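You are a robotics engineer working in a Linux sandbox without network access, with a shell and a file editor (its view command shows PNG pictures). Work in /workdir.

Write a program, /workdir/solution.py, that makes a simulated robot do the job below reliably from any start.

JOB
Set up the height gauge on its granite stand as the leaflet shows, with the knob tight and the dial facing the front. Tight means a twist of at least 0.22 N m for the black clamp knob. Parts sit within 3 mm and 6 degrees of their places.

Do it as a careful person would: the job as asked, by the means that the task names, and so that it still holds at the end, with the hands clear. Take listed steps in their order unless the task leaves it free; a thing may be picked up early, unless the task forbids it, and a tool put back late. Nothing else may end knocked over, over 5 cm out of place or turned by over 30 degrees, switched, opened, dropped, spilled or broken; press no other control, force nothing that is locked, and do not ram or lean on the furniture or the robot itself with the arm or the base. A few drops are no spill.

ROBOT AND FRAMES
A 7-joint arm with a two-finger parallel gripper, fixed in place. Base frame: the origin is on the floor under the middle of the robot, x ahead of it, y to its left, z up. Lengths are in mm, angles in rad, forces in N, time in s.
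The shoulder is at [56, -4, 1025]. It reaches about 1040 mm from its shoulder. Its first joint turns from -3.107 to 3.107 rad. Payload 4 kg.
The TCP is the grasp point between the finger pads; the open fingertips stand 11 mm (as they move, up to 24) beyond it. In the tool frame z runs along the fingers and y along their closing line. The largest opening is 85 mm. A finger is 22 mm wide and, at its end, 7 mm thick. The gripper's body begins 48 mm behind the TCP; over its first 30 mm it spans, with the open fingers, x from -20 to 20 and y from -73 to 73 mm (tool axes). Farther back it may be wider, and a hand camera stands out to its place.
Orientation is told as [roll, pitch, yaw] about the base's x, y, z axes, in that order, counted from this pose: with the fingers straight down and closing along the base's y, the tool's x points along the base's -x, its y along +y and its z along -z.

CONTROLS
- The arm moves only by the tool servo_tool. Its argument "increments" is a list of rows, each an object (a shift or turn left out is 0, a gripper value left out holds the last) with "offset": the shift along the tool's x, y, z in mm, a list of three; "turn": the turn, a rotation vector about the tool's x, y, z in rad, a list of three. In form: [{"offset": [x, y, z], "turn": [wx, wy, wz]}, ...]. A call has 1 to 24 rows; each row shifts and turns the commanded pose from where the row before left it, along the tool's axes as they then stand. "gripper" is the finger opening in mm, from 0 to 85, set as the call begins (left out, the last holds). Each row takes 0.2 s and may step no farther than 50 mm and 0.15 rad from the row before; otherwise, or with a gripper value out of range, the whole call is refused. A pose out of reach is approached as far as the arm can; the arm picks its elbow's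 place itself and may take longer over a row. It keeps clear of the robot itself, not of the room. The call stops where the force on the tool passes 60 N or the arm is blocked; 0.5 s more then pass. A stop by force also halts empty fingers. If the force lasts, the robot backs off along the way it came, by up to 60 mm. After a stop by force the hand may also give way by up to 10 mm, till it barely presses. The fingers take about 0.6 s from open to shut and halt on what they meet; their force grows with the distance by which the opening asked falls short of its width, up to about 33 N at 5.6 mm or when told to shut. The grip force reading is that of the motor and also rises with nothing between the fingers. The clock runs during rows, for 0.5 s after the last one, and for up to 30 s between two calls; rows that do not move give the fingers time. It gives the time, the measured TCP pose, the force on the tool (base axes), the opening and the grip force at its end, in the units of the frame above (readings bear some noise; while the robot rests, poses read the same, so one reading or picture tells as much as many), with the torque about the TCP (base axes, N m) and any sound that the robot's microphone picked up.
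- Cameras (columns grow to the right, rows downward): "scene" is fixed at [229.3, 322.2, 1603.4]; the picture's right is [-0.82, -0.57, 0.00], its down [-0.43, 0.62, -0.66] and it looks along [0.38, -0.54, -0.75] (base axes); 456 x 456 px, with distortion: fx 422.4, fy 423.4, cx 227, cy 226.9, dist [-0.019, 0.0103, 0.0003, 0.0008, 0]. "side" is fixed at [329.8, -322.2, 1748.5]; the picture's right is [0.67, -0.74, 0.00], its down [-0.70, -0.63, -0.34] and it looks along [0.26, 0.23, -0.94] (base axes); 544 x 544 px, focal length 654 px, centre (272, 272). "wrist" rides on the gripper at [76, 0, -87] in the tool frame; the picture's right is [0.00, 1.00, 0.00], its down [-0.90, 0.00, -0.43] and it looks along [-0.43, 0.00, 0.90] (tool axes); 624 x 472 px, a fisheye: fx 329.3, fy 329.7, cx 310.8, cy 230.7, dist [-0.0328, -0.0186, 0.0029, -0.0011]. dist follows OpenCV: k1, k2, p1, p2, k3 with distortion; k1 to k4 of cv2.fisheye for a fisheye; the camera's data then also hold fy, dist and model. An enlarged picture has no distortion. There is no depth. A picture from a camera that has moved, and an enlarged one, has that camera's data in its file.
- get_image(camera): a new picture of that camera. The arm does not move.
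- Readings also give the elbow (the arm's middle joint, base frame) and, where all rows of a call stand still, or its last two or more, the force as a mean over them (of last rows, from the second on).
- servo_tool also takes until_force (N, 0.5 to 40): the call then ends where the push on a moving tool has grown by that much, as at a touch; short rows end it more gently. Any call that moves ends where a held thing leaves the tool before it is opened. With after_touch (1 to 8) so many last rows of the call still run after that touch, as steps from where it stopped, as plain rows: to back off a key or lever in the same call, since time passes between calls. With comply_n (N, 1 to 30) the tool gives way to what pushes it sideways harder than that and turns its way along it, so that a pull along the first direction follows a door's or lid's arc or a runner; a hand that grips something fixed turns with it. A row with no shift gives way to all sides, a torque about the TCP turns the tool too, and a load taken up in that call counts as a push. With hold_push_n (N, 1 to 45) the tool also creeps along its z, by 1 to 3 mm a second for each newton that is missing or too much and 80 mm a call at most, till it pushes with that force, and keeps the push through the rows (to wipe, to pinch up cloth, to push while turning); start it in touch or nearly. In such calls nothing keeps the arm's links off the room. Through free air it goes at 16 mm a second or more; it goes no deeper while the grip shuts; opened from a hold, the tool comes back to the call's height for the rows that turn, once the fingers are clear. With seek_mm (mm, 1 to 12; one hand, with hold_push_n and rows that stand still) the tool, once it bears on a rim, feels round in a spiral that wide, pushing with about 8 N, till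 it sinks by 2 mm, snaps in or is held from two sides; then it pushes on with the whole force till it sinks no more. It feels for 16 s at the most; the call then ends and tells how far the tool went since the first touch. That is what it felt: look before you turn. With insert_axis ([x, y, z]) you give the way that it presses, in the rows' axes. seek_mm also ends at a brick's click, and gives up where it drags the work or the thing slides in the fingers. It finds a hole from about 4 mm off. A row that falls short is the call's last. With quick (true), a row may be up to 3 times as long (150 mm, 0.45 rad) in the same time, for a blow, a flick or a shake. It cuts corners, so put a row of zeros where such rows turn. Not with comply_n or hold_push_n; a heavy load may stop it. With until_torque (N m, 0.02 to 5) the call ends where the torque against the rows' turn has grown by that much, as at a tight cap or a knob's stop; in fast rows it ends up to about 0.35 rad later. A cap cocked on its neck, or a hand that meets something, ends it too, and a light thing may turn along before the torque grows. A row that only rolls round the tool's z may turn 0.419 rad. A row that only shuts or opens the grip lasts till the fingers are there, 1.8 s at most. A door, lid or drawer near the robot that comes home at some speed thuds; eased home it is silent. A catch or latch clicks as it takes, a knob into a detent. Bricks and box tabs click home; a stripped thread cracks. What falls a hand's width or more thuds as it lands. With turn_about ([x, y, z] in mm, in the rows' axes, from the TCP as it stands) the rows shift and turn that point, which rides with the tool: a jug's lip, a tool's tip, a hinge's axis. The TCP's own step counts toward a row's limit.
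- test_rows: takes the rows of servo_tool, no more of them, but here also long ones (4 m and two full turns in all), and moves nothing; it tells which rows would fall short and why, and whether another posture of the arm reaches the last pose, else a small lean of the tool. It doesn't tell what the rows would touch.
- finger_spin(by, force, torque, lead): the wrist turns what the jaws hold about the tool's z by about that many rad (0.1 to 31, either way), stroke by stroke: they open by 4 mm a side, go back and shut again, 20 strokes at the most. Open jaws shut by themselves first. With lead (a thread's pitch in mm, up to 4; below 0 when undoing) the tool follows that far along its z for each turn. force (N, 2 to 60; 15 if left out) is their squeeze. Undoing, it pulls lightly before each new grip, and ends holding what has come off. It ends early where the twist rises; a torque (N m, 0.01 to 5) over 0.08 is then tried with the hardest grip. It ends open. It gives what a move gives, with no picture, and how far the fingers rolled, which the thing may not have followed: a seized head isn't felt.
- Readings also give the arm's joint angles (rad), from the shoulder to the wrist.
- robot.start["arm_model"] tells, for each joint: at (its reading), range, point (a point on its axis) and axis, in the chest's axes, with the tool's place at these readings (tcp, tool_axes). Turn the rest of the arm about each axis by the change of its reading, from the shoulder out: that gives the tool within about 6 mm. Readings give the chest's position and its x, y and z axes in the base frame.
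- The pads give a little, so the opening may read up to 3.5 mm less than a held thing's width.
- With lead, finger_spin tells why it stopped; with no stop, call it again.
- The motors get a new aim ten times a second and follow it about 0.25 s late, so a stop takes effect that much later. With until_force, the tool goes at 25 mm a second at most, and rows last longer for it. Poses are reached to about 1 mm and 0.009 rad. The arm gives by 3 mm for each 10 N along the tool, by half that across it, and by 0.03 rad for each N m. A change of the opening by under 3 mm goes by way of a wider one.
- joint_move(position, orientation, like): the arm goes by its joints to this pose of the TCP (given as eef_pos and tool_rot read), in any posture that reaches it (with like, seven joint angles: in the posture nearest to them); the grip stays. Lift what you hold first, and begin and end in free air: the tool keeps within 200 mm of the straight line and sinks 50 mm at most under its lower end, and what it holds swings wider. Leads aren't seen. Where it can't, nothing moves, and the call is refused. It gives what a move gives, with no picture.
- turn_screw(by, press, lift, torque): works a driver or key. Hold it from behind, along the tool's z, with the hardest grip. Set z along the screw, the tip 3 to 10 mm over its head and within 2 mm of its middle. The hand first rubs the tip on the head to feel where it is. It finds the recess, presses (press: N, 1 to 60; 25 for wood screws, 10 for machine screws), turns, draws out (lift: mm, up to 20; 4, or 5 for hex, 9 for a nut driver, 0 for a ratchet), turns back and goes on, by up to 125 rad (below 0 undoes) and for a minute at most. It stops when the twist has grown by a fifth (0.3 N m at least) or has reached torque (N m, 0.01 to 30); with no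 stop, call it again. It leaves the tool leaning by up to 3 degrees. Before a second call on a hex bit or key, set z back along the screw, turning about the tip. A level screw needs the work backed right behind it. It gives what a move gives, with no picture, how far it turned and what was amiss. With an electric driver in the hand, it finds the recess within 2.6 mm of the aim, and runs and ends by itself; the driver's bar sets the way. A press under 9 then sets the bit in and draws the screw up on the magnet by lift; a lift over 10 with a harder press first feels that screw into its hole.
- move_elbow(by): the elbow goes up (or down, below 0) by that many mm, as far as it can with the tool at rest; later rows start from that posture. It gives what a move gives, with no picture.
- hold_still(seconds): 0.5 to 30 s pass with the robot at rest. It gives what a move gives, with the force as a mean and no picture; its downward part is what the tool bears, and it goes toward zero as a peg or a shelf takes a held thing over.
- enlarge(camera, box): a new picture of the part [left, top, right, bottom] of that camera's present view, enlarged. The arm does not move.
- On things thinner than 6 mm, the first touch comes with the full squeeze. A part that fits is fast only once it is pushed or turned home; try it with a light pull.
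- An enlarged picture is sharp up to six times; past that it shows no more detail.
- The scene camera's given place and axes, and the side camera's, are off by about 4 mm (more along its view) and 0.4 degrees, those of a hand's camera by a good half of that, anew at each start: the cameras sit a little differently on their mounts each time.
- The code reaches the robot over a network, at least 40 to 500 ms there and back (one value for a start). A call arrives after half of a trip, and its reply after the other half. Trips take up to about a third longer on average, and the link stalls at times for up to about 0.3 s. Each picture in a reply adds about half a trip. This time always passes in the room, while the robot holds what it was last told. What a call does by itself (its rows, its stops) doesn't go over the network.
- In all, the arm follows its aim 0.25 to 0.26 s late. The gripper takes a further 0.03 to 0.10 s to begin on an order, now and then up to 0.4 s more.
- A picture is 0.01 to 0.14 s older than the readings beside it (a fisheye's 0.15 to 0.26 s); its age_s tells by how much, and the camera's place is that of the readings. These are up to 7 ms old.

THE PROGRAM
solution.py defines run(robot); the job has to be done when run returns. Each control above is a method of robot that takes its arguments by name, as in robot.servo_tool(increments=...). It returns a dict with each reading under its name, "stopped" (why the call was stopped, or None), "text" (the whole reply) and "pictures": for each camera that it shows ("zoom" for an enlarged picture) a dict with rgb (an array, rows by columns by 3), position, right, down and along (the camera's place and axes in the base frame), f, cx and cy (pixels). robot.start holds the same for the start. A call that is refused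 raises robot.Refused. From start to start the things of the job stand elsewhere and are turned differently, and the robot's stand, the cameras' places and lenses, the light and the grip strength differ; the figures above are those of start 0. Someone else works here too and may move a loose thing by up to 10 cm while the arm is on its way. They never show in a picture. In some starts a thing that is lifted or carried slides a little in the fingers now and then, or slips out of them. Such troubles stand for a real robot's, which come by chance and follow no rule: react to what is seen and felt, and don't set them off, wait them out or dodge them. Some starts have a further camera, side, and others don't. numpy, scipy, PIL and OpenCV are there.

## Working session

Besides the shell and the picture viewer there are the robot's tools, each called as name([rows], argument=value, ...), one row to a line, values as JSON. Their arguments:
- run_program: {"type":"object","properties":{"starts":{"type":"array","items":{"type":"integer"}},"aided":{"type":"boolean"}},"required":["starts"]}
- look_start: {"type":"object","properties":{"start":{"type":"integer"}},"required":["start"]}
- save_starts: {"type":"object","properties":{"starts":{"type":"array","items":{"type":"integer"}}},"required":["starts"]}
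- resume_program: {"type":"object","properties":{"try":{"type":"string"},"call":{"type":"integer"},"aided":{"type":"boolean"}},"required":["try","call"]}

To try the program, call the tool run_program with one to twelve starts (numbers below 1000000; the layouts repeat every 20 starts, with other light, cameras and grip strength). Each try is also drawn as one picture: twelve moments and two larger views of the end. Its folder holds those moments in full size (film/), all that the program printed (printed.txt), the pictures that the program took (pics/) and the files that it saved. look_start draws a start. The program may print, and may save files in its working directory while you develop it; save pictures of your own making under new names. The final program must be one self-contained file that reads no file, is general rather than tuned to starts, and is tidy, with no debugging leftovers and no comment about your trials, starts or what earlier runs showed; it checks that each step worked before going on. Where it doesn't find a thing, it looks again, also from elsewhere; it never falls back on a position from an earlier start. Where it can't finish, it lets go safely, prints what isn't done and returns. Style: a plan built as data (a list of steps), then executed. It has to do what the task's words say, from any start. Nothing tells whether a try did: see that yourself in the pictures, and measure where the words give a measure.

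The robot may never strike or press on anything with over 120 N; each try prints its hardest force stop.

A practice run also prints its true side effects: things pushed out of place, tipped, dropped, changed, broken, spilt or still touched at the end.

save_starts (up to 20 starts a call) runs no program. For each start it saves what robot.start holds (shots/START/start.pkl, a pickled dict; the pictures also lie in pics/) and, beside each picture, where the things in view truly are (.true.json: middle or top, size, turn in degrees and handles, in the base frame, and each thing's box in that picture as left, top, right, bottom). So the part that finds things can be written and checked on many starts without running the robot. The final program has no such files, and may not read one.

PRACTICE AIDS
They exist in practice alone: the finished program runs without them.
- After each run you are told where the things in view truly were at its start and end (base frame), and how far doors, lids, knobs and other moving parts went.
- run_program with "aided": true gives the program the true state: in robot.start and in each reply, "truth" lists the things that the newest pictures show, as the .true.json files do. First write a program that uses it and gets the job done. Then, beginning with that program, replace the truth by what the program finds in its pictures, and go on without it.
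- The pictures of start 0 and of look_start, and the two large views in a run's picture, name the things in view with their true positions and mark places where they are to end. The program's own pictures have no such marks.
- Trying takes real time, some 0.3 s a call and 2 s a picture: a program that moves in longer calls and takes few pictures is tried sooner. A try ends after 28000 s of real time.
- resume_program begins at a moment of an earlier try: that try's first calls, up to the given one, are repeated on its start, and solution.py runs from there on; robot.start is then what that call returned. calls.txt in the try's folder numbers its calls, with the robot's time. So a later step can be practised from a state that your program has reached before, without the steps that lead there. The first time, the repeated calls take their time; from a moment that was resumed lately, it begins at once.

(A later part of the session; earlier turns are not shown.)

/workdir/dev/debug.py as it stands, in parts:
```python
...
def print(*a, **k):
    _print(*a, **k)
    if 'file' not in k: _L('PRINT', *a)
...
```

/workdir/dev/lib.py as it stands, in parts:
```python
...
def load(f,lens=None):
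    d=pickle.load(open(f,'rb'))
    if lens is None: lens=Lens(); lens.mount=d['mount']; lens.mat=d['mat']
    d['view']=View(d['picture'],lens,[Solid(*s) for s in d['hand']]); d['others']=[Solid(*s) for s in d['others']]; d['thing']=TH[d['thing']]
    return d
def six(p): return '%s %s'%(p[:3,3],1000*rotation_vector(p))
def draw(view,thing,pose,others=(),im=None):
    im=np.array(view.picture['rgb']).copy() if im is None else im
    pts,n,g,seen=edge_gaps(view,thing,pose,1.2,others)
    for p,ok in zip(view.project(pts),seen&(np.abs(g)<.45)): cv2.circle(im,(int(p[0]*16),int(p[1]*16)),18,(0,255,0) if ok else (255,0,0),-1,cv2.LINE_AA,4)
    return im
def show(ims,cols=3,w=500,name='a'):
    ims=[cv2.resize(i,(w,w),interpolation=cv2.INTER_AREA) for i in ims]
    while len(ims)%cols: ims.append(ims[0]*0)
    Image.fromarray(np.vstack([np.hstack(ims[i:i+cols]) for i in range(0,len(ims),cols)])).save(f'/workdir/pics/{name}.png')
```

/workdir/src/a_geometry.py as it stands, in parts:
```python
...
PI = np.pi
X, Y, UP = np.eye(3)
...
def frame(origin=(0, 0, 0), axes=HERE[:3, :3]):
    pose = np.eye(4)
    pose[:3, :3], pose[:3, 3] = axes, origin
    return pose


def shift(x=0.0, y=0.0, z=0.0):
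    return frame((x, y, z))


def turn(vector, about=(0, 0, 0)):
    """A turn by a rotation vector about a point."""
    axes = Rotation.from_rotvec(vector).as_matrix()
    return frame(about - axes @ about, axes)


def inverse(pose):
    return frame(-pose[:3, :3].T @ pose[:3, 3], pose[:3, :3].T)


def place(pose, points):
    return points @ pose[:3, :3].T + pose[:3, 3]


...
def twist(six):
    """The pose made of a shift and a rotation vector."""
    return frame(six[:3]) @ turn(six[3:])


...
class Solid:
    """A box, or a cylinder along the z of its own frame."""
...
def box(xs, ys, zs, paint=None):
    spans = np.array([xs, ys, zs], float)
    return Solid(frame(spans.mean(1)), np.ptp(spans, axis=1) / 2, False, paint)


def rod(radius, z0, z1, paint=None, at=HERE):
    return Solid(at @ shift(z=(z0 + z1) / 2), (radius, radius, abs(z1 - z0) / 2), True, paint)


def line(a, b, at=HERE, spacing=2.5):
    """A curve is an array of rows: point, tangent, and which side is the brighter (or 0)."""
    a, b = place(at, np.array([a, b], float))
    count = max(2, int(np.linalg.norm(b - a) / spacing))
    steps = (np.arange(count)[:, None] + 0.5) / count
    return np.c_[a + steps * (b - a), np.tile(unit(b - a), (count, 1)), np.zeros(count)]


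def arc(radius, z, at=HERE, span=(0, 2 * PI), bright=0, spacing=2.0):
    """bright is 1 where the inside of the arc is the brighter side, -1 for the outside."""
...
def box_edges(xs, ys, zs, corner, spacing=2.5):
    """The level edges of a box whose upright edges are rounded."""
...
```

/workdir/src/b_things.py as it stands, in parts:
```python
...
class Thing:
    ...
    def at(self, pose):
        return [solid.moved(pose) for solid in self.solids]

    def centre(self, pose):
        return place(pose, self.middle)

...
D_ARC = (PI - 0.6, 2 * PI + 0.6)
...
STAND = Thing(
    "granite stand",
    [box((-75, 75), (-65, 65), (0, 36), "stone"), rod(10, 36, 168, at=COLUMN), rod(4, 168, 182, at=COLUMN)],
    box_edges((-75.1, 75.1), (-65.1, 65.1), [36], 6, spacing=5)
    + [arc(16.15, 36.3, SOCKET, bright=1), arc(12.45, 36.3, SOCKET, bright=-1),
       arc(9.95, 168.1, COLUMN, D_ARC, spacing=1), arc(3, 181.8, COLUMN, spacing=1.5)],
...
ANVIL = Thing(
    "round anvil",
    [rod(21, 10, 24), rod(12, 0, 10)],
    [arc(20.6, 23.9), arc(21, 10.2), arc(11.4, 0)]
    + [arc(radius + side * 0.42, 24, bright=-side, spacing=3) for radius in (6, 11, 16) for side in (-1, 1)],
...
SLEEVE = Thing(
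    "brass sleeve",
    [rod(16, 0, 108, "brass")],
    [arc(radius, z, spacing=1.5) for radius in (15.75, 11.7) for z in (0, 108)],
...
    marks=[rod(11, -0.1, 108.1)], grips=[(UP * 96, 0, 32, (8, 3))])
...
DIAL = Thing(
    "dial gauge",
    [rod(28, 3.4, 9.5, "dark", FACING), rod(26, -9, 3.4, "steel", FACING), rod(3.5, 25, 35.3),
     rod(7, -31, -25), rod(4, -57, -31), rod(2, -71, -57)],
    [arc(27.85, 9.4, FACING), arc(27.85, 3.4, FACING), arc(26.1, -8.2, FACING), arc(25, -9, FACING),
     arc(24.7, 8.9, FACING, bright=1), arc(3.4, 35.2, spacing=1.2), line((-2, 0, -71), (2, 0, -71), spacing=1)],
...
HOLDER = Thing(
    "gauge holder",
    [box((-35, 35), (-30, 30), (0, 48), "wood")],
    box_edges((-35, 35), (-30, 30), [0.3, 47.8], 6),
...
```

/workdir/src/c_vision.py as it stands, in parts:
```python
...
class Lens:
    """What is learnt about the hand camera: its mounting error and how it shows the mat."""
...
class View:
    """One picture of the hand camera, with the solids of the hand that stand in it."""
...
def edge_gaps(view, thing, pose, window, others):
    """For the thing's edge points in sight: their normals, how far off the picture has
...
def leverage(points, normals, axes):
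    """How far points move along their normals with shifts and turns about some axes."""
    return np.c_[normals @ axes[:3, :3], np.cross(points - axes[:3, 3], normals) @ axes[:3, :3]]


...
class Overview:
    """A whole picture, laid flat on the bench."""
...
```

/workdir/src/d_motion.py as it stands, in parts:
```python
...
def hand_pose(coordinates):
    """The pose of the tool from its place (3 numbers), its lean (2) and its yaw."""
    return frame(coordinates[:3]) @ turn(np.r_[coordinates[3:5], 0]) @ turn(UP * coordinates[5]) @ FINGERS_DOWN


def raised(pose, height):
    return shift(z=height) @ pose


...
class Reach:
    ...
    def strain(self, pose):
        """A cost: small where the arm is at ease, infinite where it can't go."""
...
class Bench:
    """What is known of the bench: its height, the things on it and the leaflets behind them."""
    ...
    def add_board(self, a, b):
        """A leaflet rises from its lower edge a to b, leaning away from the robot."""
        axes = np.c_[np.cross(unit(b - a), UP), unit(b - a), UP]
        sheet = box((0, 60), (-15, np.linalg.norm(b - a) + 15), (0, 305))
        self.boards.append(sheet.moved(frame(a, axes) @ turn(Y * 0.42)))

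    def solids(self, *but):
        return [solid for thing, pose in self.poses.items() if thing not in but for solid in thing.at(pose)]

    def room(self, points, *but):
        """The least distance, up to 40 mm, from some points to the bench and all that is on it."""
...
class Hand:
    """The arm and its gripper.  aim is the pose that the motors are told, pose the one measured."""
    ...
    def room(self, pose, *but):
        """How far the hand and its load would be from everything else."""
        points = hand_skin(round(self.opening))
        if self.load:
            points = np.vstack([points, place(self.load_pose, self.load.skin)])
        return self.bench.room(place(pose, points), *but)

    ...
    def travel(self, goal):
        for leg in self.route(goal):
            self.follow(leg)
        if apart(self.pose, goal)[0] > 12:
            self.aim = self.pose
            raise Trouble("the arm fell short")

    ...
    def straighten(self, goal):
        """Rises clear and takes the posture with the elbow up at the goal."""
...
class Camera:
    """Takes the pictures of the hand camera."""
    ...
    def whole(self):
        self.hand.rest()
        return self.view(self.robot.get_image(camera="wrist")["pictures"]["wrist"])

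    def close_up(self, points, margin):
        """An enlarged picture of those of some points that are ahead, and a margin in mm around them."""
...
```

View /workdir/pics/a.png

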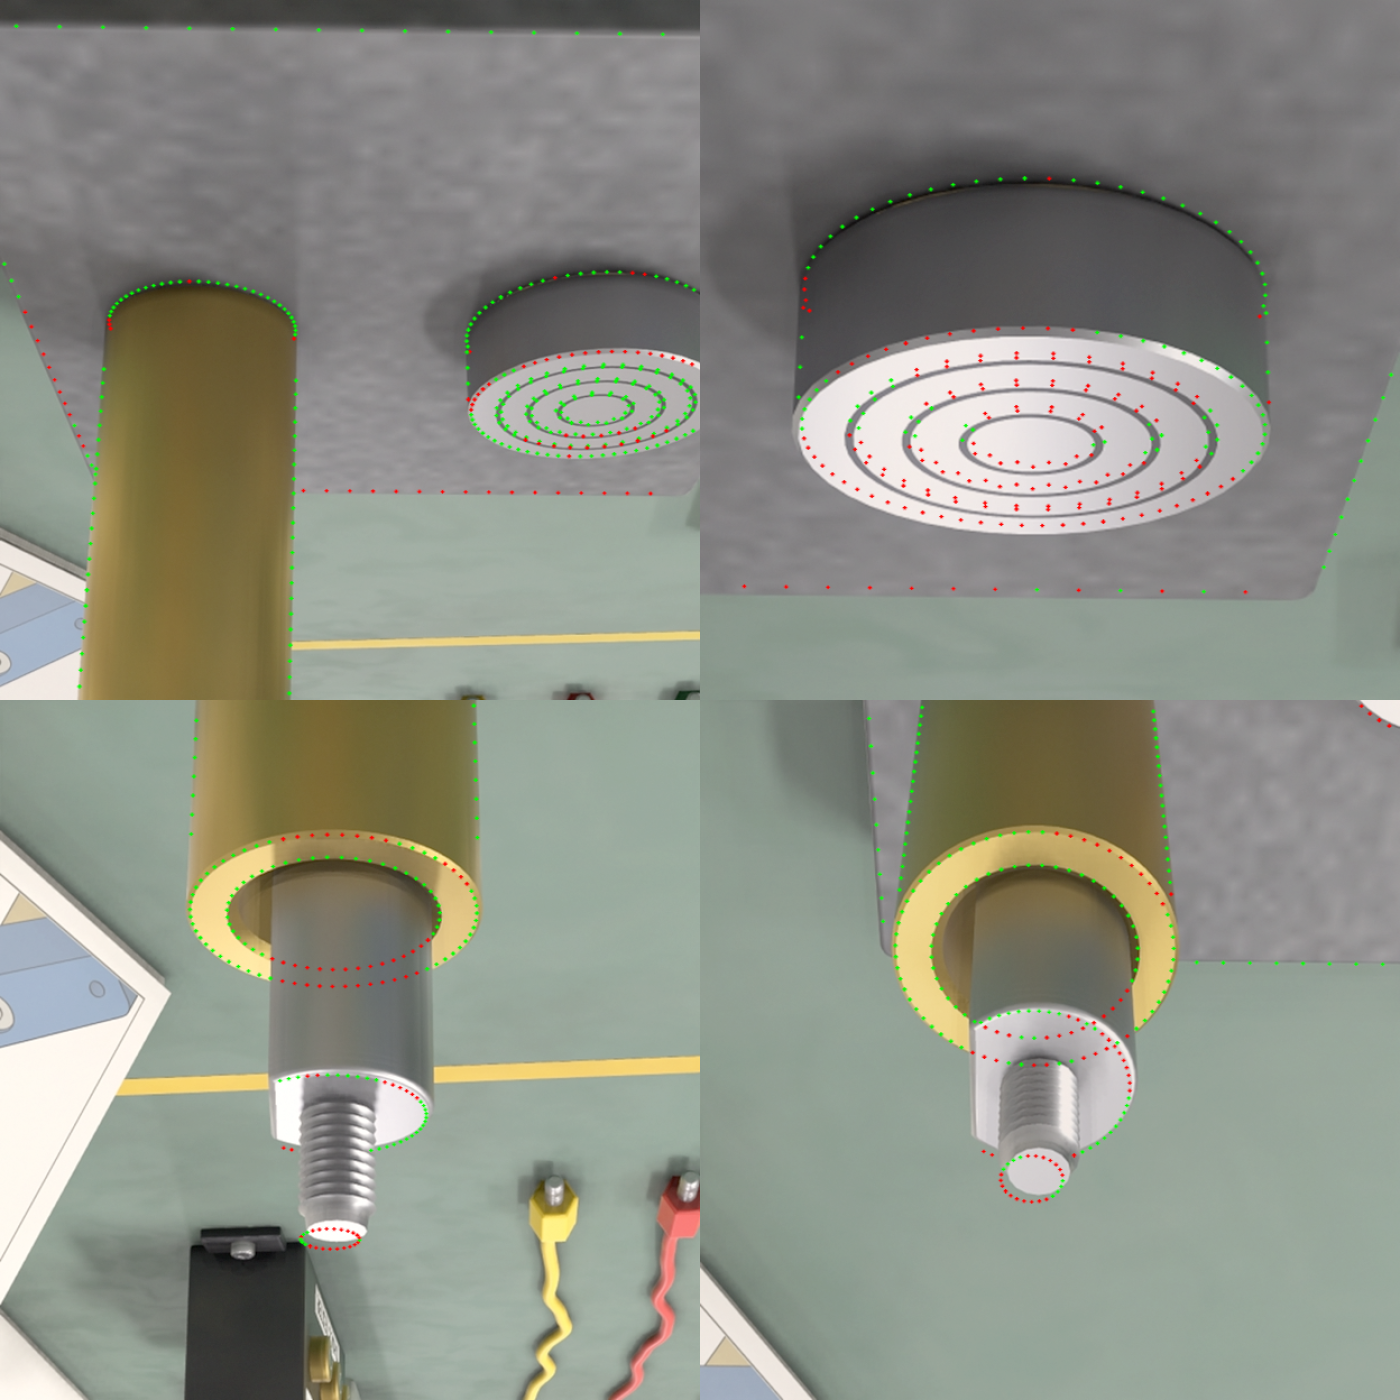

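```bash
cd /workdir/dev; cat > bundle.py <<'E'
from lib import *
import copy
def bundle(make,P,free,obs,lens,mount=True,windows=(2,2,1.5,1,1,.7,.6,.5,.5),pose_play=(20,20,20,.0005,.0005,.5)):
    """make(P)->Thing-like curves array; obs: list of (view,key,others); poses: dict key->pose"""
    base,obs,poses=obs
    keys=list(poses); names=list(free)
    for w in windows:
        A=[];b=[]
        C=np.vstack(make(P)); D=[(np.vstack(make({**P,n:P[n]+1e-4}))[:,:3]-C[:,:3])/1e-4 for n in names]
        for v,k,others in obs:
            pose=poses[k]; t=copy.copy(base); t.curves=C; t.outlined=[]
            pts,nr,gap,seen=edge_gaps(v,t,pose,w,others)
            if not len(pts): continue
            loc=place(inverse(pose),pts); idx=((loc[:,None]-C[None,:,:3])**2).sum(2).argmin(1)
            J=np.zeros((len(pts),6+6*len(keys)+len(names)))
            J[:,:6]=-leverage(pts,nr,v.pose); i=6+6*keys.index(k); J[:,i:i+6]=leverage(pts,nr,pose)
            for j,d in enumerate(D): J[:,6+6*len(keys)+j]=((d[idx]@pose[:3,:3].T)*nr).sum(1)
            A.append(J[seen]); b.append(gap[seen])
        A=np.vstack(A); b=np.concatenate(b); x=np.zeros(A.shape[1])
        play=np.r_[np.array([3,3,3,.01,.01,.01])*(1 if mount else 1e-5),np.tile(pose_play,len(keys)),[2]*len(names)]
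        for s in (.6,.4,.3,.25,.25):
            W=A.T*30/(1+((b-A@x)/(s*w))**2)**2; H=W@A+np.diag(play**-2.); x=np.linalg.solve(H,W@b)
        lens.mount=lens.mount@twist(x[:6])
        for i,k in enumerate(keys): poses[k]=poses[k]@twist(x[6+6*i:12+6*i])
        for j,n in enumerate(names): P[n]+=x[6+6*len(keys)+j]
    sd=np.sqrt(np.diag(np.linalg.inv(H)))
    print('med resid %.3f'%np.median(np.abs(b)),'mount',six(lens.mount),sd[:3]); print(' '.join('%s %.2f(%.2f)'%(n,P[n],sd[6+6*len(keys)+j]) for j,n in enumerate(names)))
    t=copy.copy(base); t.curves=np.vstack(make(P)); return t
E
cat > t8.py <<'E'
from bundle import *
lens=load('/workdir/runs/011_start25/f101_sleeve_fit.pkl')['view'].lens
obs=[]
for f in sorted(glob.glob('/workdir/runs/011_start25/f*stand_fit.pkl')):
    d=load(f,lens); obs.append((d['view'],'s',d['others']))
st=d['pose']; st=frame(st[:3,3])@turn(UP*np.arctan2(st[1,0],st[0,0]))
for p in pickle.load(open('/workdir/runs/012_start25/side.pkl','rb')):
    obs.append((View(p,lens,[]),'s',SLEEVE.at(st@SEATS[SLEEVE])+ANVIL.at(st@SEATS[ANVIL])))
def make(P):
    S=shift(y=P['sy']);C=shift(y=P['cy'])
    return box_edges((-P['x'],P['x']),(-P['y'],P['y']),[P['top']],6,spacing=5.01)+[arc(16.15,P['ring'],S,bright=1)*1,arc(12.45,P['ring'],S,bright=-1),arc(9.95,P['col'],C,D_ARC,spacing=1),arc(3,182,C,spacing=1.5)]
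def make(P):
    S=shift(y=P['sy']);C=shift(y=P['cy'])
    def A(r,n,z,at,span=(0,2*PI),bright=0): return arc(r,z,at,span,bright,spacing=max(r,6)*(span[1]-span[0])/(n+.5))
    return box_edges((-P['x'],P['x']),(-P['y'],P['y']),[P['top']],6,spacing=5.01)+[A(P['ro'],50,P['ring'],S,bright=1),A(P['ri'],40,P['ring'],S,bright=-1),A(P['rc'],44,P['col'],C,D_ARC),A(P['rs'],25,182,C)]
P=dict(x=75.1,y=65.1,top=37.5,ring=37.8,ro=16.15,ri=12.45,rc=9.95,col=168.5,rs=3,sy=-30,cy=36)
poses={'s':raised(st,-1)}
t=bundle(make,P,P,(STAND,obs,poses),lens)
print(six(poses['s']))
show([draw(v,t,poses['s'],o) for v,k,o in obs],4,400)
E
python t8.py
```

```text
med resid 0.071 mount [ 1.34  1.26 -2.07] [-7.99  1.44  3.59] [0.05 0.06 0.12]
x 74.50(0.03) y 64.52(0.03) top 37.68(0.07) ring 37.92(0.10) ro 16.02(0.02) ri 12.40(0.02) rc 9.63(0.02) col 168.66(0.05) rs 2.98(0.02) sy -29.77(0.03) cy 35.13(0.07)
[628.06 -94.1  739.97] [    1.99     0.34 -1692.03]
```

```bash
cd /workdir; cat src/a_geometry.py src/b_things.py src/c_vision.py src/d_motion.py > solution.py; cat >> solution.py <<'E'
def run(robot):
    import pickle
    b=Bench(740); h=Hand(robot,b); c=Camera(robot,h)
    h.straighten(hand_pose(np.array([440, 0, 1120, 0, 0, PI])))
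    h.travel(hand_pose(np.array([440,0,1090,0,-.44,PI])))
    r=robot.get_image(camera='wrist'); T={t['name']:t for t in r['truth']}
    for ends in Overview(c.whole(),740).boards: b.add_board(*ends)
    for th,n in {STAND:'granite gauge stand',DIAL:'dial gauge',SLEEVE:'brass height sleeve',HOLDER:'gauge holder'}.items():
        R=turn(UP*np.radians(T[n]['yaw'])); b.poses[th]=frame(np.array(T[n]['centre'])-th.centre(R))@R
    out=[]
    for yaw in (-2.2,-1.5,-.7,0,.7,1.5,2.2):
      for tip,d,z in ((.7,300,90),(.2,260,90),(-.35,320,90),(.5,170,172)):
        P=place(b.poses[STAND],np.array([0,15 if z<100 else 36,z]))
        o=hand_pose(np.r_[P,0,0,PI+yaw])@turn(Y*-tip)
        o=o@frame(-place(c.seat,np.array([0,-.1,1])*d))
        if h.room(o)<25 or h.reach.strain(o)>7: continue
        h.travel(o); v=c.close_up(place(b.poses[STAND],STAND.skin) if z<100 else P[None],10 if z<100 else 25)
        out.append(dict(picture=v.picture,hand=[(s.pose,s.half,s.is_round) for s in v.hand],others=[(s.pose,s.half,s.is_round) for s in b.solids(STAND)],st=b.poses[STAND]))
    print(len(out))
    pickle.dump(out,open('side.pkl','wb'))
E
```

```text
(no output)
```

run_program(starts=[21,27], aided=true)

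```text
start 21: the program ran to its end; ended at 110 s after 76 calls; force stops 0; side effects: none; picture: runs/013_start21/film.png
truly, at the start (base frame, mm): granite gauge stand middle [550.0, -4.0, 831.0], turned -96.0 degrees; round anvil middle [513.0, 234.0, 752.0], turned 22.0 degrees; brass height sleeve middle [617.0, 163.0, 794.0], turned -152.0 degrees; blue gauge arm middle [388.0, -7.0, 752.0], turned -107.0 degrees; dial gauge middle [582.0, -182.0, 801.0], turned -106.0 degrees; black clamp knob middle [426.0, -210.0, 751.0], turned -104.0 degrees; gauge holder middle [582.0, -182.0, 764.0], turned -106.0 degrees; worn felt middle [490.0, -430.0, 752.0], turned -90.0 degrees; leaflet middle [779.0, -58.0, 873.0], turned -88.0 degrees; brass hand nut middle [540.0, -580.0, 869.0], turned -90.0 degrees; steel flange middle [540.0, -580.0, 854.0], turned -90.0 degrees; new felt middle [540.0, -580.0, 836.0], turned -90.0 degrees
truly, at the end (base frame, mm): granite gauge stand middle [550.0, -4.0, 831.0], turned -96.0 degrees; round anvil middle [513.0, 234.0, 752.0], turned 22.0 degrees; brass height sleeve middle [617.0, 163.0, 794.0], turned -152.0 degrees; blue gauge arm middle [388.0, -7.0, 752.0], turned -107.0 degrees; dial gauge middle [582.0, -182.0, 801.0], turned -106.0 degrees; black clamp knob middle [426.0, -210.0, 751.0], turned -104.0 degrees; leaflet middle [779.0, -58.0, 873.0], turned -88.0 degrees; gauge holder middle [582.0, -182.0, 764.0], turned -106.0 degrees; anvil holder middle [420.0, 190.0, 747.0], turned -90.0 degrees
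23

start 27: the program ran to its end; ended at 121 s after 73 calls; force stops 0; side effects: none; picture: runs/013_start27/film.png
truly, at the start (base frame, mm): granite gauge stand middle [570.0, -1.0, 831.0], turned -106.0 degrees; round anvil middle [583.0, 266.0, 752.0], turned -32.0 degrees; brass height sleeve middle [486.0, -181.0, 794.0], turned 76.0 degrees; blue gauge arm middle [396.0, 4.0, 752.0], turned 1.0 degrees; dial gauge middle [602.0, -162.0, 801.0], turned -108.0 degrees; black clamp knob middle [568.0, -271.0, 751.0], turned -132.0 degrees; worn felt middle [540.0, -480.0, 752.0], turned -90.0 degrees
truly, at the end (base frame, mm): granite gauge stand middle [570.0, -1.0, 831.0], turned -106.0 degrees; round anvil middle [583.0, 266.0, 752.0], turned -32.0 degrees; brass height sleeve middle [486.0, -181.0, 794.0], turned 76.0 degrees; blue gauge arm middle [396.0, 4.0, 752.0], turned 1.0 degrees; dial gauge middle [602.0, -162.0, 801.0], turned -108.0 degrees; black clamp knob middle [568.0, -271.0, 751.0], turned -132.0 degrees; leaflet middle [797.0, -64.0, 873.0], turned -86.0 degrees; gauge holder middle [602.0, -162.0, 764.0], turned -108.0 degrees; anvil holder middle [470.0, 140.0, 747.0], turned -90.0 degrees
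22
```

```bash
cd /workdir/dev; cat > t8.py <<'E'
from bundle import *
def make(P):
    S=shift(y=P['sy']);C=shift(y=P['cy'])
    def A(r,n,z,at,span=(0,2*PI),bright=0): return arc(r,z,at,span,bright,spacing=max(r,6)*(span[1]-span[0])/(n+.5))
    return box_edges((-P['x'],P['x']),(-P['y'],P['y']),[P['top']],6,spacing=5.01)+[A(P['ro'],50,P['ring'],S,bright=1),A(P['ri'],40,P['ring'],S,bright=-1),A(P['rc'],44,P['col'],C,D_ARC),A(P['rs'],25,182,C),line((-5.5,P['flat'],P['col']),(5.5,P['flat'],P['col']),C,1)]
for s in (21,27):
    lens=Lens(); L=pickle.load(open(f'/workdir/runs/013_start{s}/side.pkl','rb'))
    obs=[(View(d['picture'],lens,[Solid(*x) for x in d['hand']]),'s',[Solid(*x) for x in d['others']]) for d in L]
    P=dict(x=74.5,y=64.5,top=37.7,ring=38,ro=16,ri=12.45,rc=9.7,col=168.7,rs=3,sy=-30,cy=35.5,flat=6.3)
    poses={'s':L[0]['st']}; pp=(20,20,20,1e-6,1e-6,.5)
    base=copy.copy(STAND); base.solids=[box((-74.5,74.5),(-64.5,64.5),(0,37.7)),rod(9.7,36,168.5,at=shift(y=35.5)),rod(4,168,181,at=shift(y=35.5))]
    bundle(make,P,[],(base,obs,poses),lens,windows=(7,6,5,4,3,2),pose_play=pp)
    t=bundle(make,P,P,(base,obs,poses),lens,pose_play=pp)
    print(six(poses['s']),L[0]['st'][:3,3])
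show([draw(v,t,poses['s'],o) for v,k,o in obs][4:16],4,400)
E
python t8.py
```

```text
med resid 0.192 mount [-0.21  2.19 -1.98] [-1.96  0.57 -2.81] [0.02 0.02 0.02]

med resid 0.111 mount [-0.26  2.44 -2.45] [-1.34  0.81 -3.53] [0.03 0.04 0.1 ]
x 74.74(0.03) y 64.72(0.02) top 37.17(0.06) ring 37.67(0.06) ro 16.07(0.01) ri 12.31(0.01) rc 9.87(0.01) col 168.58(0.03) rs 2.97(0.01) sy -29.74(0.02) cy 35.34(0.02) flat 6.44(0.03)
[549.29  -3.14 739.95] [    0.     -0.  -1682.5] [550.  -4. 740.]
med resid 0.215 mount [ 0.62  0.17 -4.05] [-0.11  2.91  0.37] [0.02 0.02 0.02]

med resid 0.116 mount [ 0.55  0.55 -3.85] [1.02 3.2  0.  ] [0.03 0.04 0.11]
x 74.61(0.03) y 64.55(0.03) top 37.46(0.06) ring 37.80(0.06) ro 16.06(0.01) ri 12.26(0.01) rc 9.70(0.01) col 168.73(0.03) rs 2.97(0.01) sy -29.90(0.02) cy 34.95(0.02) flat 6.58(0.03)
[569.88  -0.68 739.93] [    0.      -0.   -1846.57] [570.  -1. 740.]
```

View /workdir/pics/a.png

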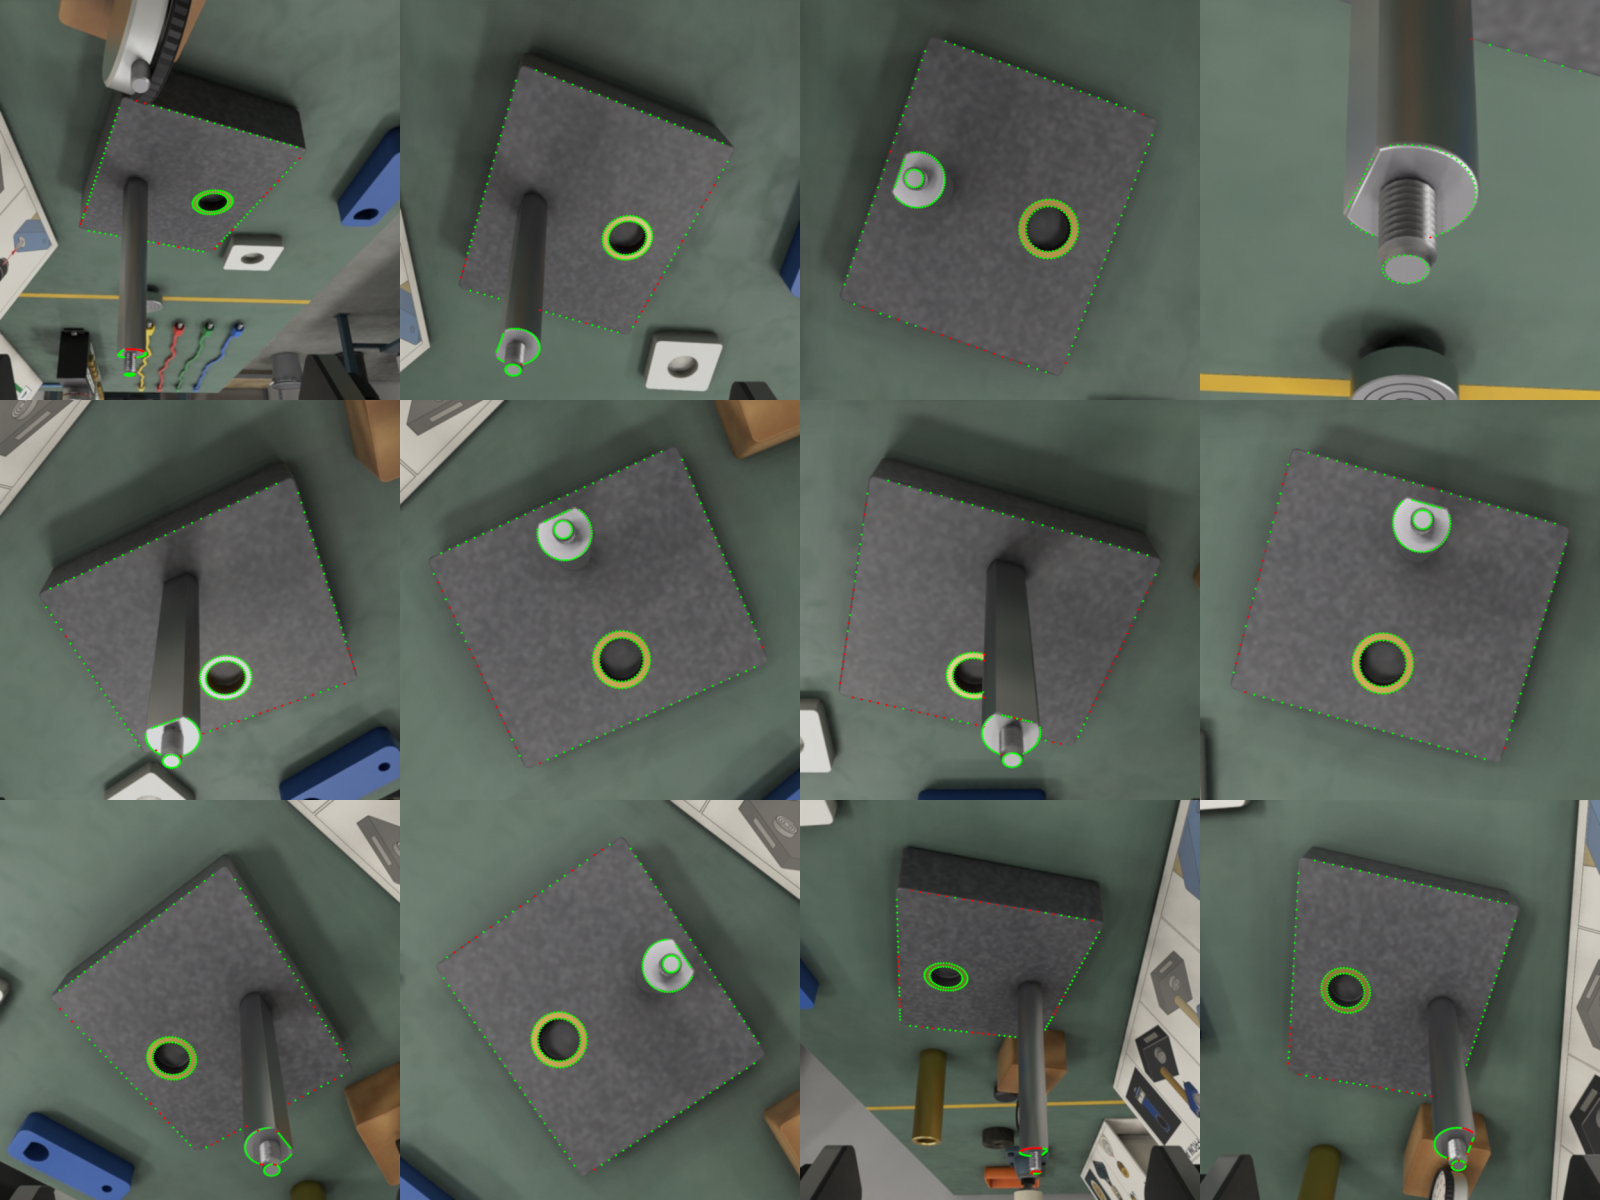

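```bash
cd /workdir && wc -l src/*.py dev/*.py && cat build.sh && cat src/a_geometry.py src/b_things.py
```

```text
  174 src/a_geometry.py
  146 src/b_things.py
  315 src/c_vision.py
  279 src/d_motion.py
  257 src/e_job.py
   50 dev/base0.py
   98 dev/base1.py
   28 dev/bundle.py
   94 dev/debug.py
   20 dev/lib.py
   20 dev/m1.py
   39 dev/m2.py
   17 dev/m3.py
   65 dev/meas.py
   14 dev/mont.py
   11 dev/s1.py
   30 dev/t1.py
   33 dev/t2.py
   15 dev/t3.py
    9 dev/t4.py
   10 dev/t5.py
    5 dev/t6.py
   10 dev/t7.py
   15 dev/t8.py
   10 dev/v1.py
 1764 total
#!/bin/bash
# ./build.sh [final|dump]
cd /workdir
cat src/a_geometry.py src/b_things.py src/c_vision.py src/d_motion.py src/e_job.py > solution.py
if [ "$1" != final ]; then cat dev/debug.py >> solution.py; fi
if [ "$1" = dump ]; then echo "_S['dump'] = True" >> solution.py; fi
python -m py_compile solution.py && wc -l solution.py
"""Sets up the height gauge on its granite stand, in the order of the leaflet.

The parts are found with the hand camera: coarsely by their colours, finely by
fitting their edges.  Grips and paths are chosen against a simple model of the
hand, the arm's reach and the things on the bench.  Lengths are in mm, angles
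in rad; a pose is a 4 x 4 matrix in the robot's base frame.
"""
import functools
import itertools
from collections import namedtuple

import cv2
import numpy as np
from scipy.optimize import least_squares
from scipy.spatial.transform import Rotation

PI = np.pi
X, Y, UP = np.eye(3)
HERE = np.eye(4)


# ---------------------------------------------------------------- geometry

def unit(v):
    return v / np.maximum(np.linalg.norm(v, axis=-1, keepdims=True), 1e-12)


def wrap(angle):
    return (angle + PI) % (2 * PI) - PI


def frame(origin=(0, 0, 0), axes=HERE[:3, :3]):
    pose = np.eye(4)
    pose[:3, :3], pose[:3, 3] = axes, origin
    return pose


def shift(x=0.0, y=0.0, z=0.0):
    return frame((x, y, z))


def turn(vector, about=(0, 0, 0)):
    """A turn by a rotation vector about a point."""
    axes = Rotation.from_rotvec(vector).as_matrix()
    return frame(about - axes @ about, axes)


def inverse(pose):
    return frame(-pose[:3, :3].T @ pose[:3, 3], pose[:3, :3].T)


def place(pose, points):
    return points @ pose[:3, :3].T + pose[:3, 3]


def rotation_vector(pose):
    return Rotation.from_matrix(pose[:3, :3]).as_rotvec()


def twist(six):
    """The pose made of a shift and a rotation vector."""
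    return frame(six[:3]) @ turn(six[3:])


def apart(a, b):
    """The distance and the angle between two poses."""
    step = inverse(a) @ b
    return np.linalg.norm(step[:3, 3]), np.linalg.norm(rotation_vector(step))


def swing(a, b):
    """The shortest rotation vector that takes direction a to direction b."""
    axis = np.cross(a, b)
    return unit(axis) * np.arctan2(np.linalg.norm(axis), a @ b)


def ramp(value, low, high):
    return np.clip((value - low) / (high - low), 0, 1)


class Solid:
    """A box, or a cylinder along the z of its own frame."""

    def __init__(self, pose, half, is_round, paint=None):
        self.pose, self.half = pose, np.asarray(half, float)
        self.is_round, self.paint = is_round, paint

    def moved(self, pose):
        return Solid(pose @ self.pose, self.half, self.is_round, self.paint)

    def local(self, points):
        return (points - self.pose[:3, 3]) @ self.pose[:3, :3]

    def distance(self, points):
        """The signed distance of points from the surface."""
        p = self.local(points)
        if self.is_round:
            over = np.c_[np.hypot(p[:, 0], p[:, 1]), np.abs(p[:, 2])] - self.half[1:]
        else:
            over = np.abs(p) - self.half
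        return np.linalg.norm(np.maximum(over, 0), axis=1) + np.minimum(over.max(1), 0)

    def depth(self, eye, rays, shrink=0.0):
        """How far unit rays from the eye go till they meet it; infinite where they miss."""
        start, rays = self.local(eye), rays @ self.pose[:3, :3]
        rays = np.where(np.abs(rays) < 1e-9, 1e-9, rays)
        half = np.maximum(self.half - shrink, 1e-3)
        a, b = (-half - start) / rays, (half - start) / rays
        near, far = np.minimum(a, b).max(1), np.maximum(a, b).min(1)
        if self.is_round:
            square = (rays[:, :2] ** 2).sum(1)
            middle = -(rays[:, :2] @ start[:2]) / square
            chord = middle ** 2 - (start[:2] @ start[:2] - half[0] ** 2) / square
            root = np.sqrt(np.maximum(chord, 0))
            near = np.maximum(near, middle - root)
            far = np.where(chord > 0, np.minimum(far, middle + root), -np.inf)
        return np.where((near < far) & (near > 0), near, np.inf)

    def skin(self, spacing):
        """Points spread over the surface."""
        ticks = [np.linspace(-h, h, int(np.ceil(2 * h / spacing)) + 1) for h in self.half]
        grid = np.stack(np.meshgrid(*ticks), -1).reshape(-1, 3)
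        grid = grid[(np.abs(grid) > self.half - 1e-6).any(1)]
        if self.is_round:
            grid[:, :2] = unit(grid[:, :2]) * np.abs(grid[:, :2]).max(1, keepdims=True)
        return place(self.pose, grid)

    def outline(self, eye):
        """The two lines along which the eye sees a cylinder end."""
        across = self.local(eye) * [1, 1, 0]
        radius, length = self.half[1:]
        near = min(radius / max(np.linalg.norm(across), 1e-6), 0.99)
        curves = []
        for side in (-1, 1):
            foot = radius * (near * unit(across)
                             + side * np.sqrt(1 - near ** 2) * np.cross(UP, unit(across)))
            curves.append(line(foot - UP * length * 0.85, foot + UP * length * 0.85, self.pose))
        return curves


def box(xs, ys, zs, paint=None):
    spans = np.array([xs, ys, zs], float)
    return Solid(frame(spans.mean(1)), np.ptp(spans, axis=1) / 2, False, paint)


def rod(radius, z0, z1, paint=None, at=HERE):
    return Solid(at @ shift(z=(z0 + z1) / 2), (radius, radius, abs(z1 - z0) / 2), True, paint)


def line(a, b, at=HERE, spacing=2.5):
    """A curve is an array of rows: point, tangent, and which side is the brighter (or 0)."""
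    a, b = place(at, np.array([a, b], float))
    count = max(2, int(np.linalg.norm(b - a) / spacing))
    steps = (np.arange(count)[:, None] + 0.5) / count
    return np.c_[a + steps * (b - a), np.tile(unit(b - a), (count, 1)), np.zeros(count)]


def arc(radius, z, at=HERE, span=(0, 2 * PI), bright=0, spacing=2.0):
    """bright is 1 where the inside of the arc is the brighter side, -1 for the outside."""
    count = max(4, int(max(radius, 6) * (span[1] - span[0]) / spacing))
    angles = span[0] + (span[1] - span[0]) * (np.arange(count) + 0.5) / count
    out = np.c_[np.cos(angles), np.sin(angles), np.zeros(count)]
    return np.c_[place(at, radius * out + UP * z), np.cross(UP, out) @ at[:3, :3].T,
                 np.full(count, bright)]


def box_edges(xs, ys, zs, corner, spacing=2.5):
    """The level edges of a box whose upright edges are rounded."""
    curves = []
    for z in zs:
        curves += [line((xs[0] + corner, y, z), (xs[1] - corner, y, z), spacing=spacing) for y in ys]
        curves += [line((x, ys[0] + corner, z), (x, ys[1] - corner, z), spacing=spacing) for x in xs]
    return curves


# ---------------------------------------------------------------- the things

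class Thing:
    """The shape of a thing, in its own frame.

    solids stand for its bulk, marks are holes and patches on them, curves are
    its edges, and the cylinders in outlined show an outline too.  rests are the
    ways it can lie, each as (turn, height of the origin, number of headings
    that look different).  paint is the colour to look for, grounds are those
    behind it.  A grip is (point held, heading of the closing line, width, how
    far the fingertips may pass the point).
    """

    def __init__(self, name, solids, curves, rests, paint, marks=(), outlined=(), grounds=("mat",), grips=()):
        self.name, self.solids, self.marks = name, solids, list(marks)
        self.curves, self.outlined = np.vstack(curves), [solids[i] for i in outlined]
        self.paint, self.grounds, self.grips = paint, grounds, grips
        self.is_round = rests[0][1] == 1
        self.skin = np.vstack([solid.skin(5) for solid in solids])
        self.middle = (self.skin.min(0) + self.skin.max(0)) / 2
        self.radius = np.linalg.norm(self.skin - self.middle, axis=1).max()
        self.rests = []
        for vector, headings, *height in rests:
            pose = turn(np.array(vector, float))
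            lift = height[0] if height else -place(pose, self.skin)[:, 2].min()
            self.rests.append((shift(z=lift) @ pose, headings))

    def at(self, pose):
        return [solid.moved(pose) for solid in self.solids]

    def centre(self, pose):
        return place(pose, self.middle)

    def edges(self, pose, eye):
        """Points, tangents and bright sides of the edges that the thing itself leaves in sight."""
        eye = place(inverse(pose), eye)
        curves = np.vstack([self.curves] + [c for s in self.outlined for c in s.outline(eye)])
        curves = curves[in_sight(curves[:, :3], eye, self.solids)]
        return place(pose, curves[:, :3]), curves[:, 3:6] @ pose[:3, :3].T, curves[:, 6]


def in_sight(points, eye, solids, shrink=0.7):
    reach = np.linalg.norm(points - eye, axis=1)
    rays = (points - eye) / reach[:, None]
    seen = np.ones(len(points), bool)
    for solid in solids:
        seen &= solid.depth(eye, rays, shrink) > reach
    return seen


def round_rests(lean):
    """A mushroom stands on its stalk, on its head or on its rim, or leans on stalk and rim."""
    return [(UP * 0, 1), (Y * PI, 1), (Y * PI / 2, 24), (Y * lean, 24)]


SOCKET, COLUMN, DIAL_HOLE = shift(y=-30), shift(y=36), shift(y=-66)
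D_ARC = (PI - 0.6, 2 * PI + 0.6)
FACING = turn(X * PI / 2)  # z points out of the dial's face

STAND = Thing(
    "granite stand",
    [box((-75, 75), (-65, 65), (0, 36), "stone"), rod(10, 36, 168, at=COLUMN), rod(4, 168, 182, at=COLUMN)],
    box_edges((-75.1, 75.1), (-65.1, 65.1), [36], 6, spacing=5)
    + [arc(16.15, 36.3, SOCKET, bright=1), arc(12.45, 36.3, SOCKET, bright=-1),
       arc(9.95, 168.1, COLUMN, D_ARC, spacing=1), arc(3, 181.8, COLUMN, spacing=1.5)],
    rests=[(UP * 0, 36)], paint="stone",
    marks=[rod(16, 35, 36.2, "brass", SOCKET), rod(12.5, 35, 36.4, "dark", SOCKET)])

ANVIL = Thing(
    "round anvil",
    [rod(21, 10, 24), rod(12, 0, 10)],
    [arc(20.6, 23.9), arc(21, 10.2), arc(11.4, 0)]
    + [arc(radius + side * 0.42, 24, bright=-side, spacing=3) for radius in (6, 11, 16) for side in (-1, 1)],
    rests=round_rests(0.73), paint="steel", outlined=[0, 1],
    marks=[rod(20.6, 9.9, 24.1, "steel"), rod(11.4, -0.1, 1, "steel")],
    grips=[(UP * 18, 0, 42, (5.5, 3))])

SLEEVE = Thing(
    "brass sleeve",
    [rod(16, 0, 108, "brass")],
    [arc(radius, z, spacing=1.5) for radius in (15.75, 11.7) for z in (0, 108)],
    rests=[(UP * 0, 1), (Y * PI / 2, 36)], paint="brass", outlined=[0],
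    marks=[rod(11, -0.1, 108.1)], grips=[(UP * 96, 0, 32, (8, 3))])

ARM = Thing(
    "blue arm",
    [box((-17, 17), (-82, 19), (0, 24), "blue")],
    box_edges((-17.05, 17.05), (-81.9, 19), [0.2, 23.8], 8)
    + [curve for z in (0, 24) for curve in
       (arc(10.55, z, span=D_ARC, spacing=1), line((-6, 7.5, z), (6, 7.5, z), spacing=1),
        arc(4.4, z, DIAL_HOLE, spacing=1.2))],
    rests=[(UP * 0, 36), (Y * PI / 2, 36)], paint="blue",
    marks=[rod(9.5, -0.1, 24.1, "hole", shift(y=-1)), rod(4.4, -0.1, 24.1, "hole", DIAL_HOLE)],
    grips=[((0, -15, 12), side * PI / 2, 34, (8, 5, 2)) for side in (-1, 1)])

KNOB = Thing(
    "black knob",
    [rod(17, 5.7, 19, "dark"), rod(14.5, 19, 22, "dark"), rod(11, 0, 5.7, "dark")],
    [arc(14.55, 21.9), arc(16.95, 19), arc(17, 5.8), arc(11, 0)],
    rests=round_rests(0.76), paint="dark", outlined=[0], grips=[(UP * 12, 0, 34, (7, 4))])

DIAL = Thing(
    "dial gauge",
    [rod(28, 3.4, 9.5, "dark", FACING), rod(26, -9, 3.4, "steel", FACING), rod(3.5, 25, 35.3),
     rod(7, -31, -25), rod(4, -57, -31), rod(2, -71, -57)],
    [arc(27.85, 9.4, FACING), arc(27.85, 3.4, FACING), arc(26.1, -8.2, FACING), arc(25, -9, FACING),
     arc(24.7, 8.9, FACING, bright=1), arc(3.4, 35.2, spacing=1.2), line((-2, 0, -71), (2, 0, -71), spacing=1)],
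    rests=[(UP * 0, 36, 79), (X * PI / 2, 36), (-X * PI / 2, 36), (Y * 0.92, 36), (-Y * 0.92, 36)],
    paint="shiny", grounds=("mat", "wood"), outlined=[0, 1, 2, 3, 4, 5],
    marks=[rod(24.6, 9, 9.6, "steel", FACING), rod(3, -70, -26, "shiny")],
    grips=[(UP * 8, heading, 19, (12, 8)) for heading in (0, PI)]
    + [(Y * -5, side * PI / 2, 56, (9, 6, 3)) for side in (-1, 1)])

HOLDER = Thing(
    "gauge holder",
    [box((-35, 35), (-30, 30), (0, 48), "wood")],
    box_edges((-35, 35), (-30, 30), [0.3, 47.8], 6),
    rests=[(UP * 0, 36)], paint="wood", marks=[rod(12, 47, 48.1)])

TILE = Thing(
    "anvil holder",
    [box((-28, 28), (-28, 28), (0, 14), "steel")],
    box_edges((-27.7, 27.7), (-27.7, 27.7), [13.8], 6),
    rests=[(UP * 0, 24)], paint="steel", marks=[rod(13, 13, 14.1)])


def fingertip(opening):
    """How far the fingertips stand beyond the TCP."""
    return np.sqrt(57.15 ** 2 - (opening / 2 - 5.5) ** 2) - 33


def finger_solids(opening):
    """The fingers and the palm, in the tool's frame."""
    tip, inner = fingertip(opening), opening / 2
    solids = [box((-20, 20), (-42, 42), (-98, -46))]
    for side in (-1, 1):
        for x, y0, y1, z0, z1 in ((11, 0, 7, -8, 0), (11, 0, 13.5, -40, -6), (18, 1, 31, -52, -34)):
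            solids.append(box((-x, x), (side * (inner + y0), side * (inner + y1)), (tip + z0, tip + z1)))
        solids.append(box((-20, 20), (side * max(0.6 * inner + 3, 8), side * (60 + 0.3 * inner)), (-90, tip - 50)))
    return solids


WRIST_SOLIDS = [rod(39, -265, -97), rod(52, -360, -265), box((-56, -30), (-17, 17), (-115, -78)),
                box((35, 96), (-14, 14), (-122, -82)), box((30, 75), (-47, 47), (-166, -138))]
```

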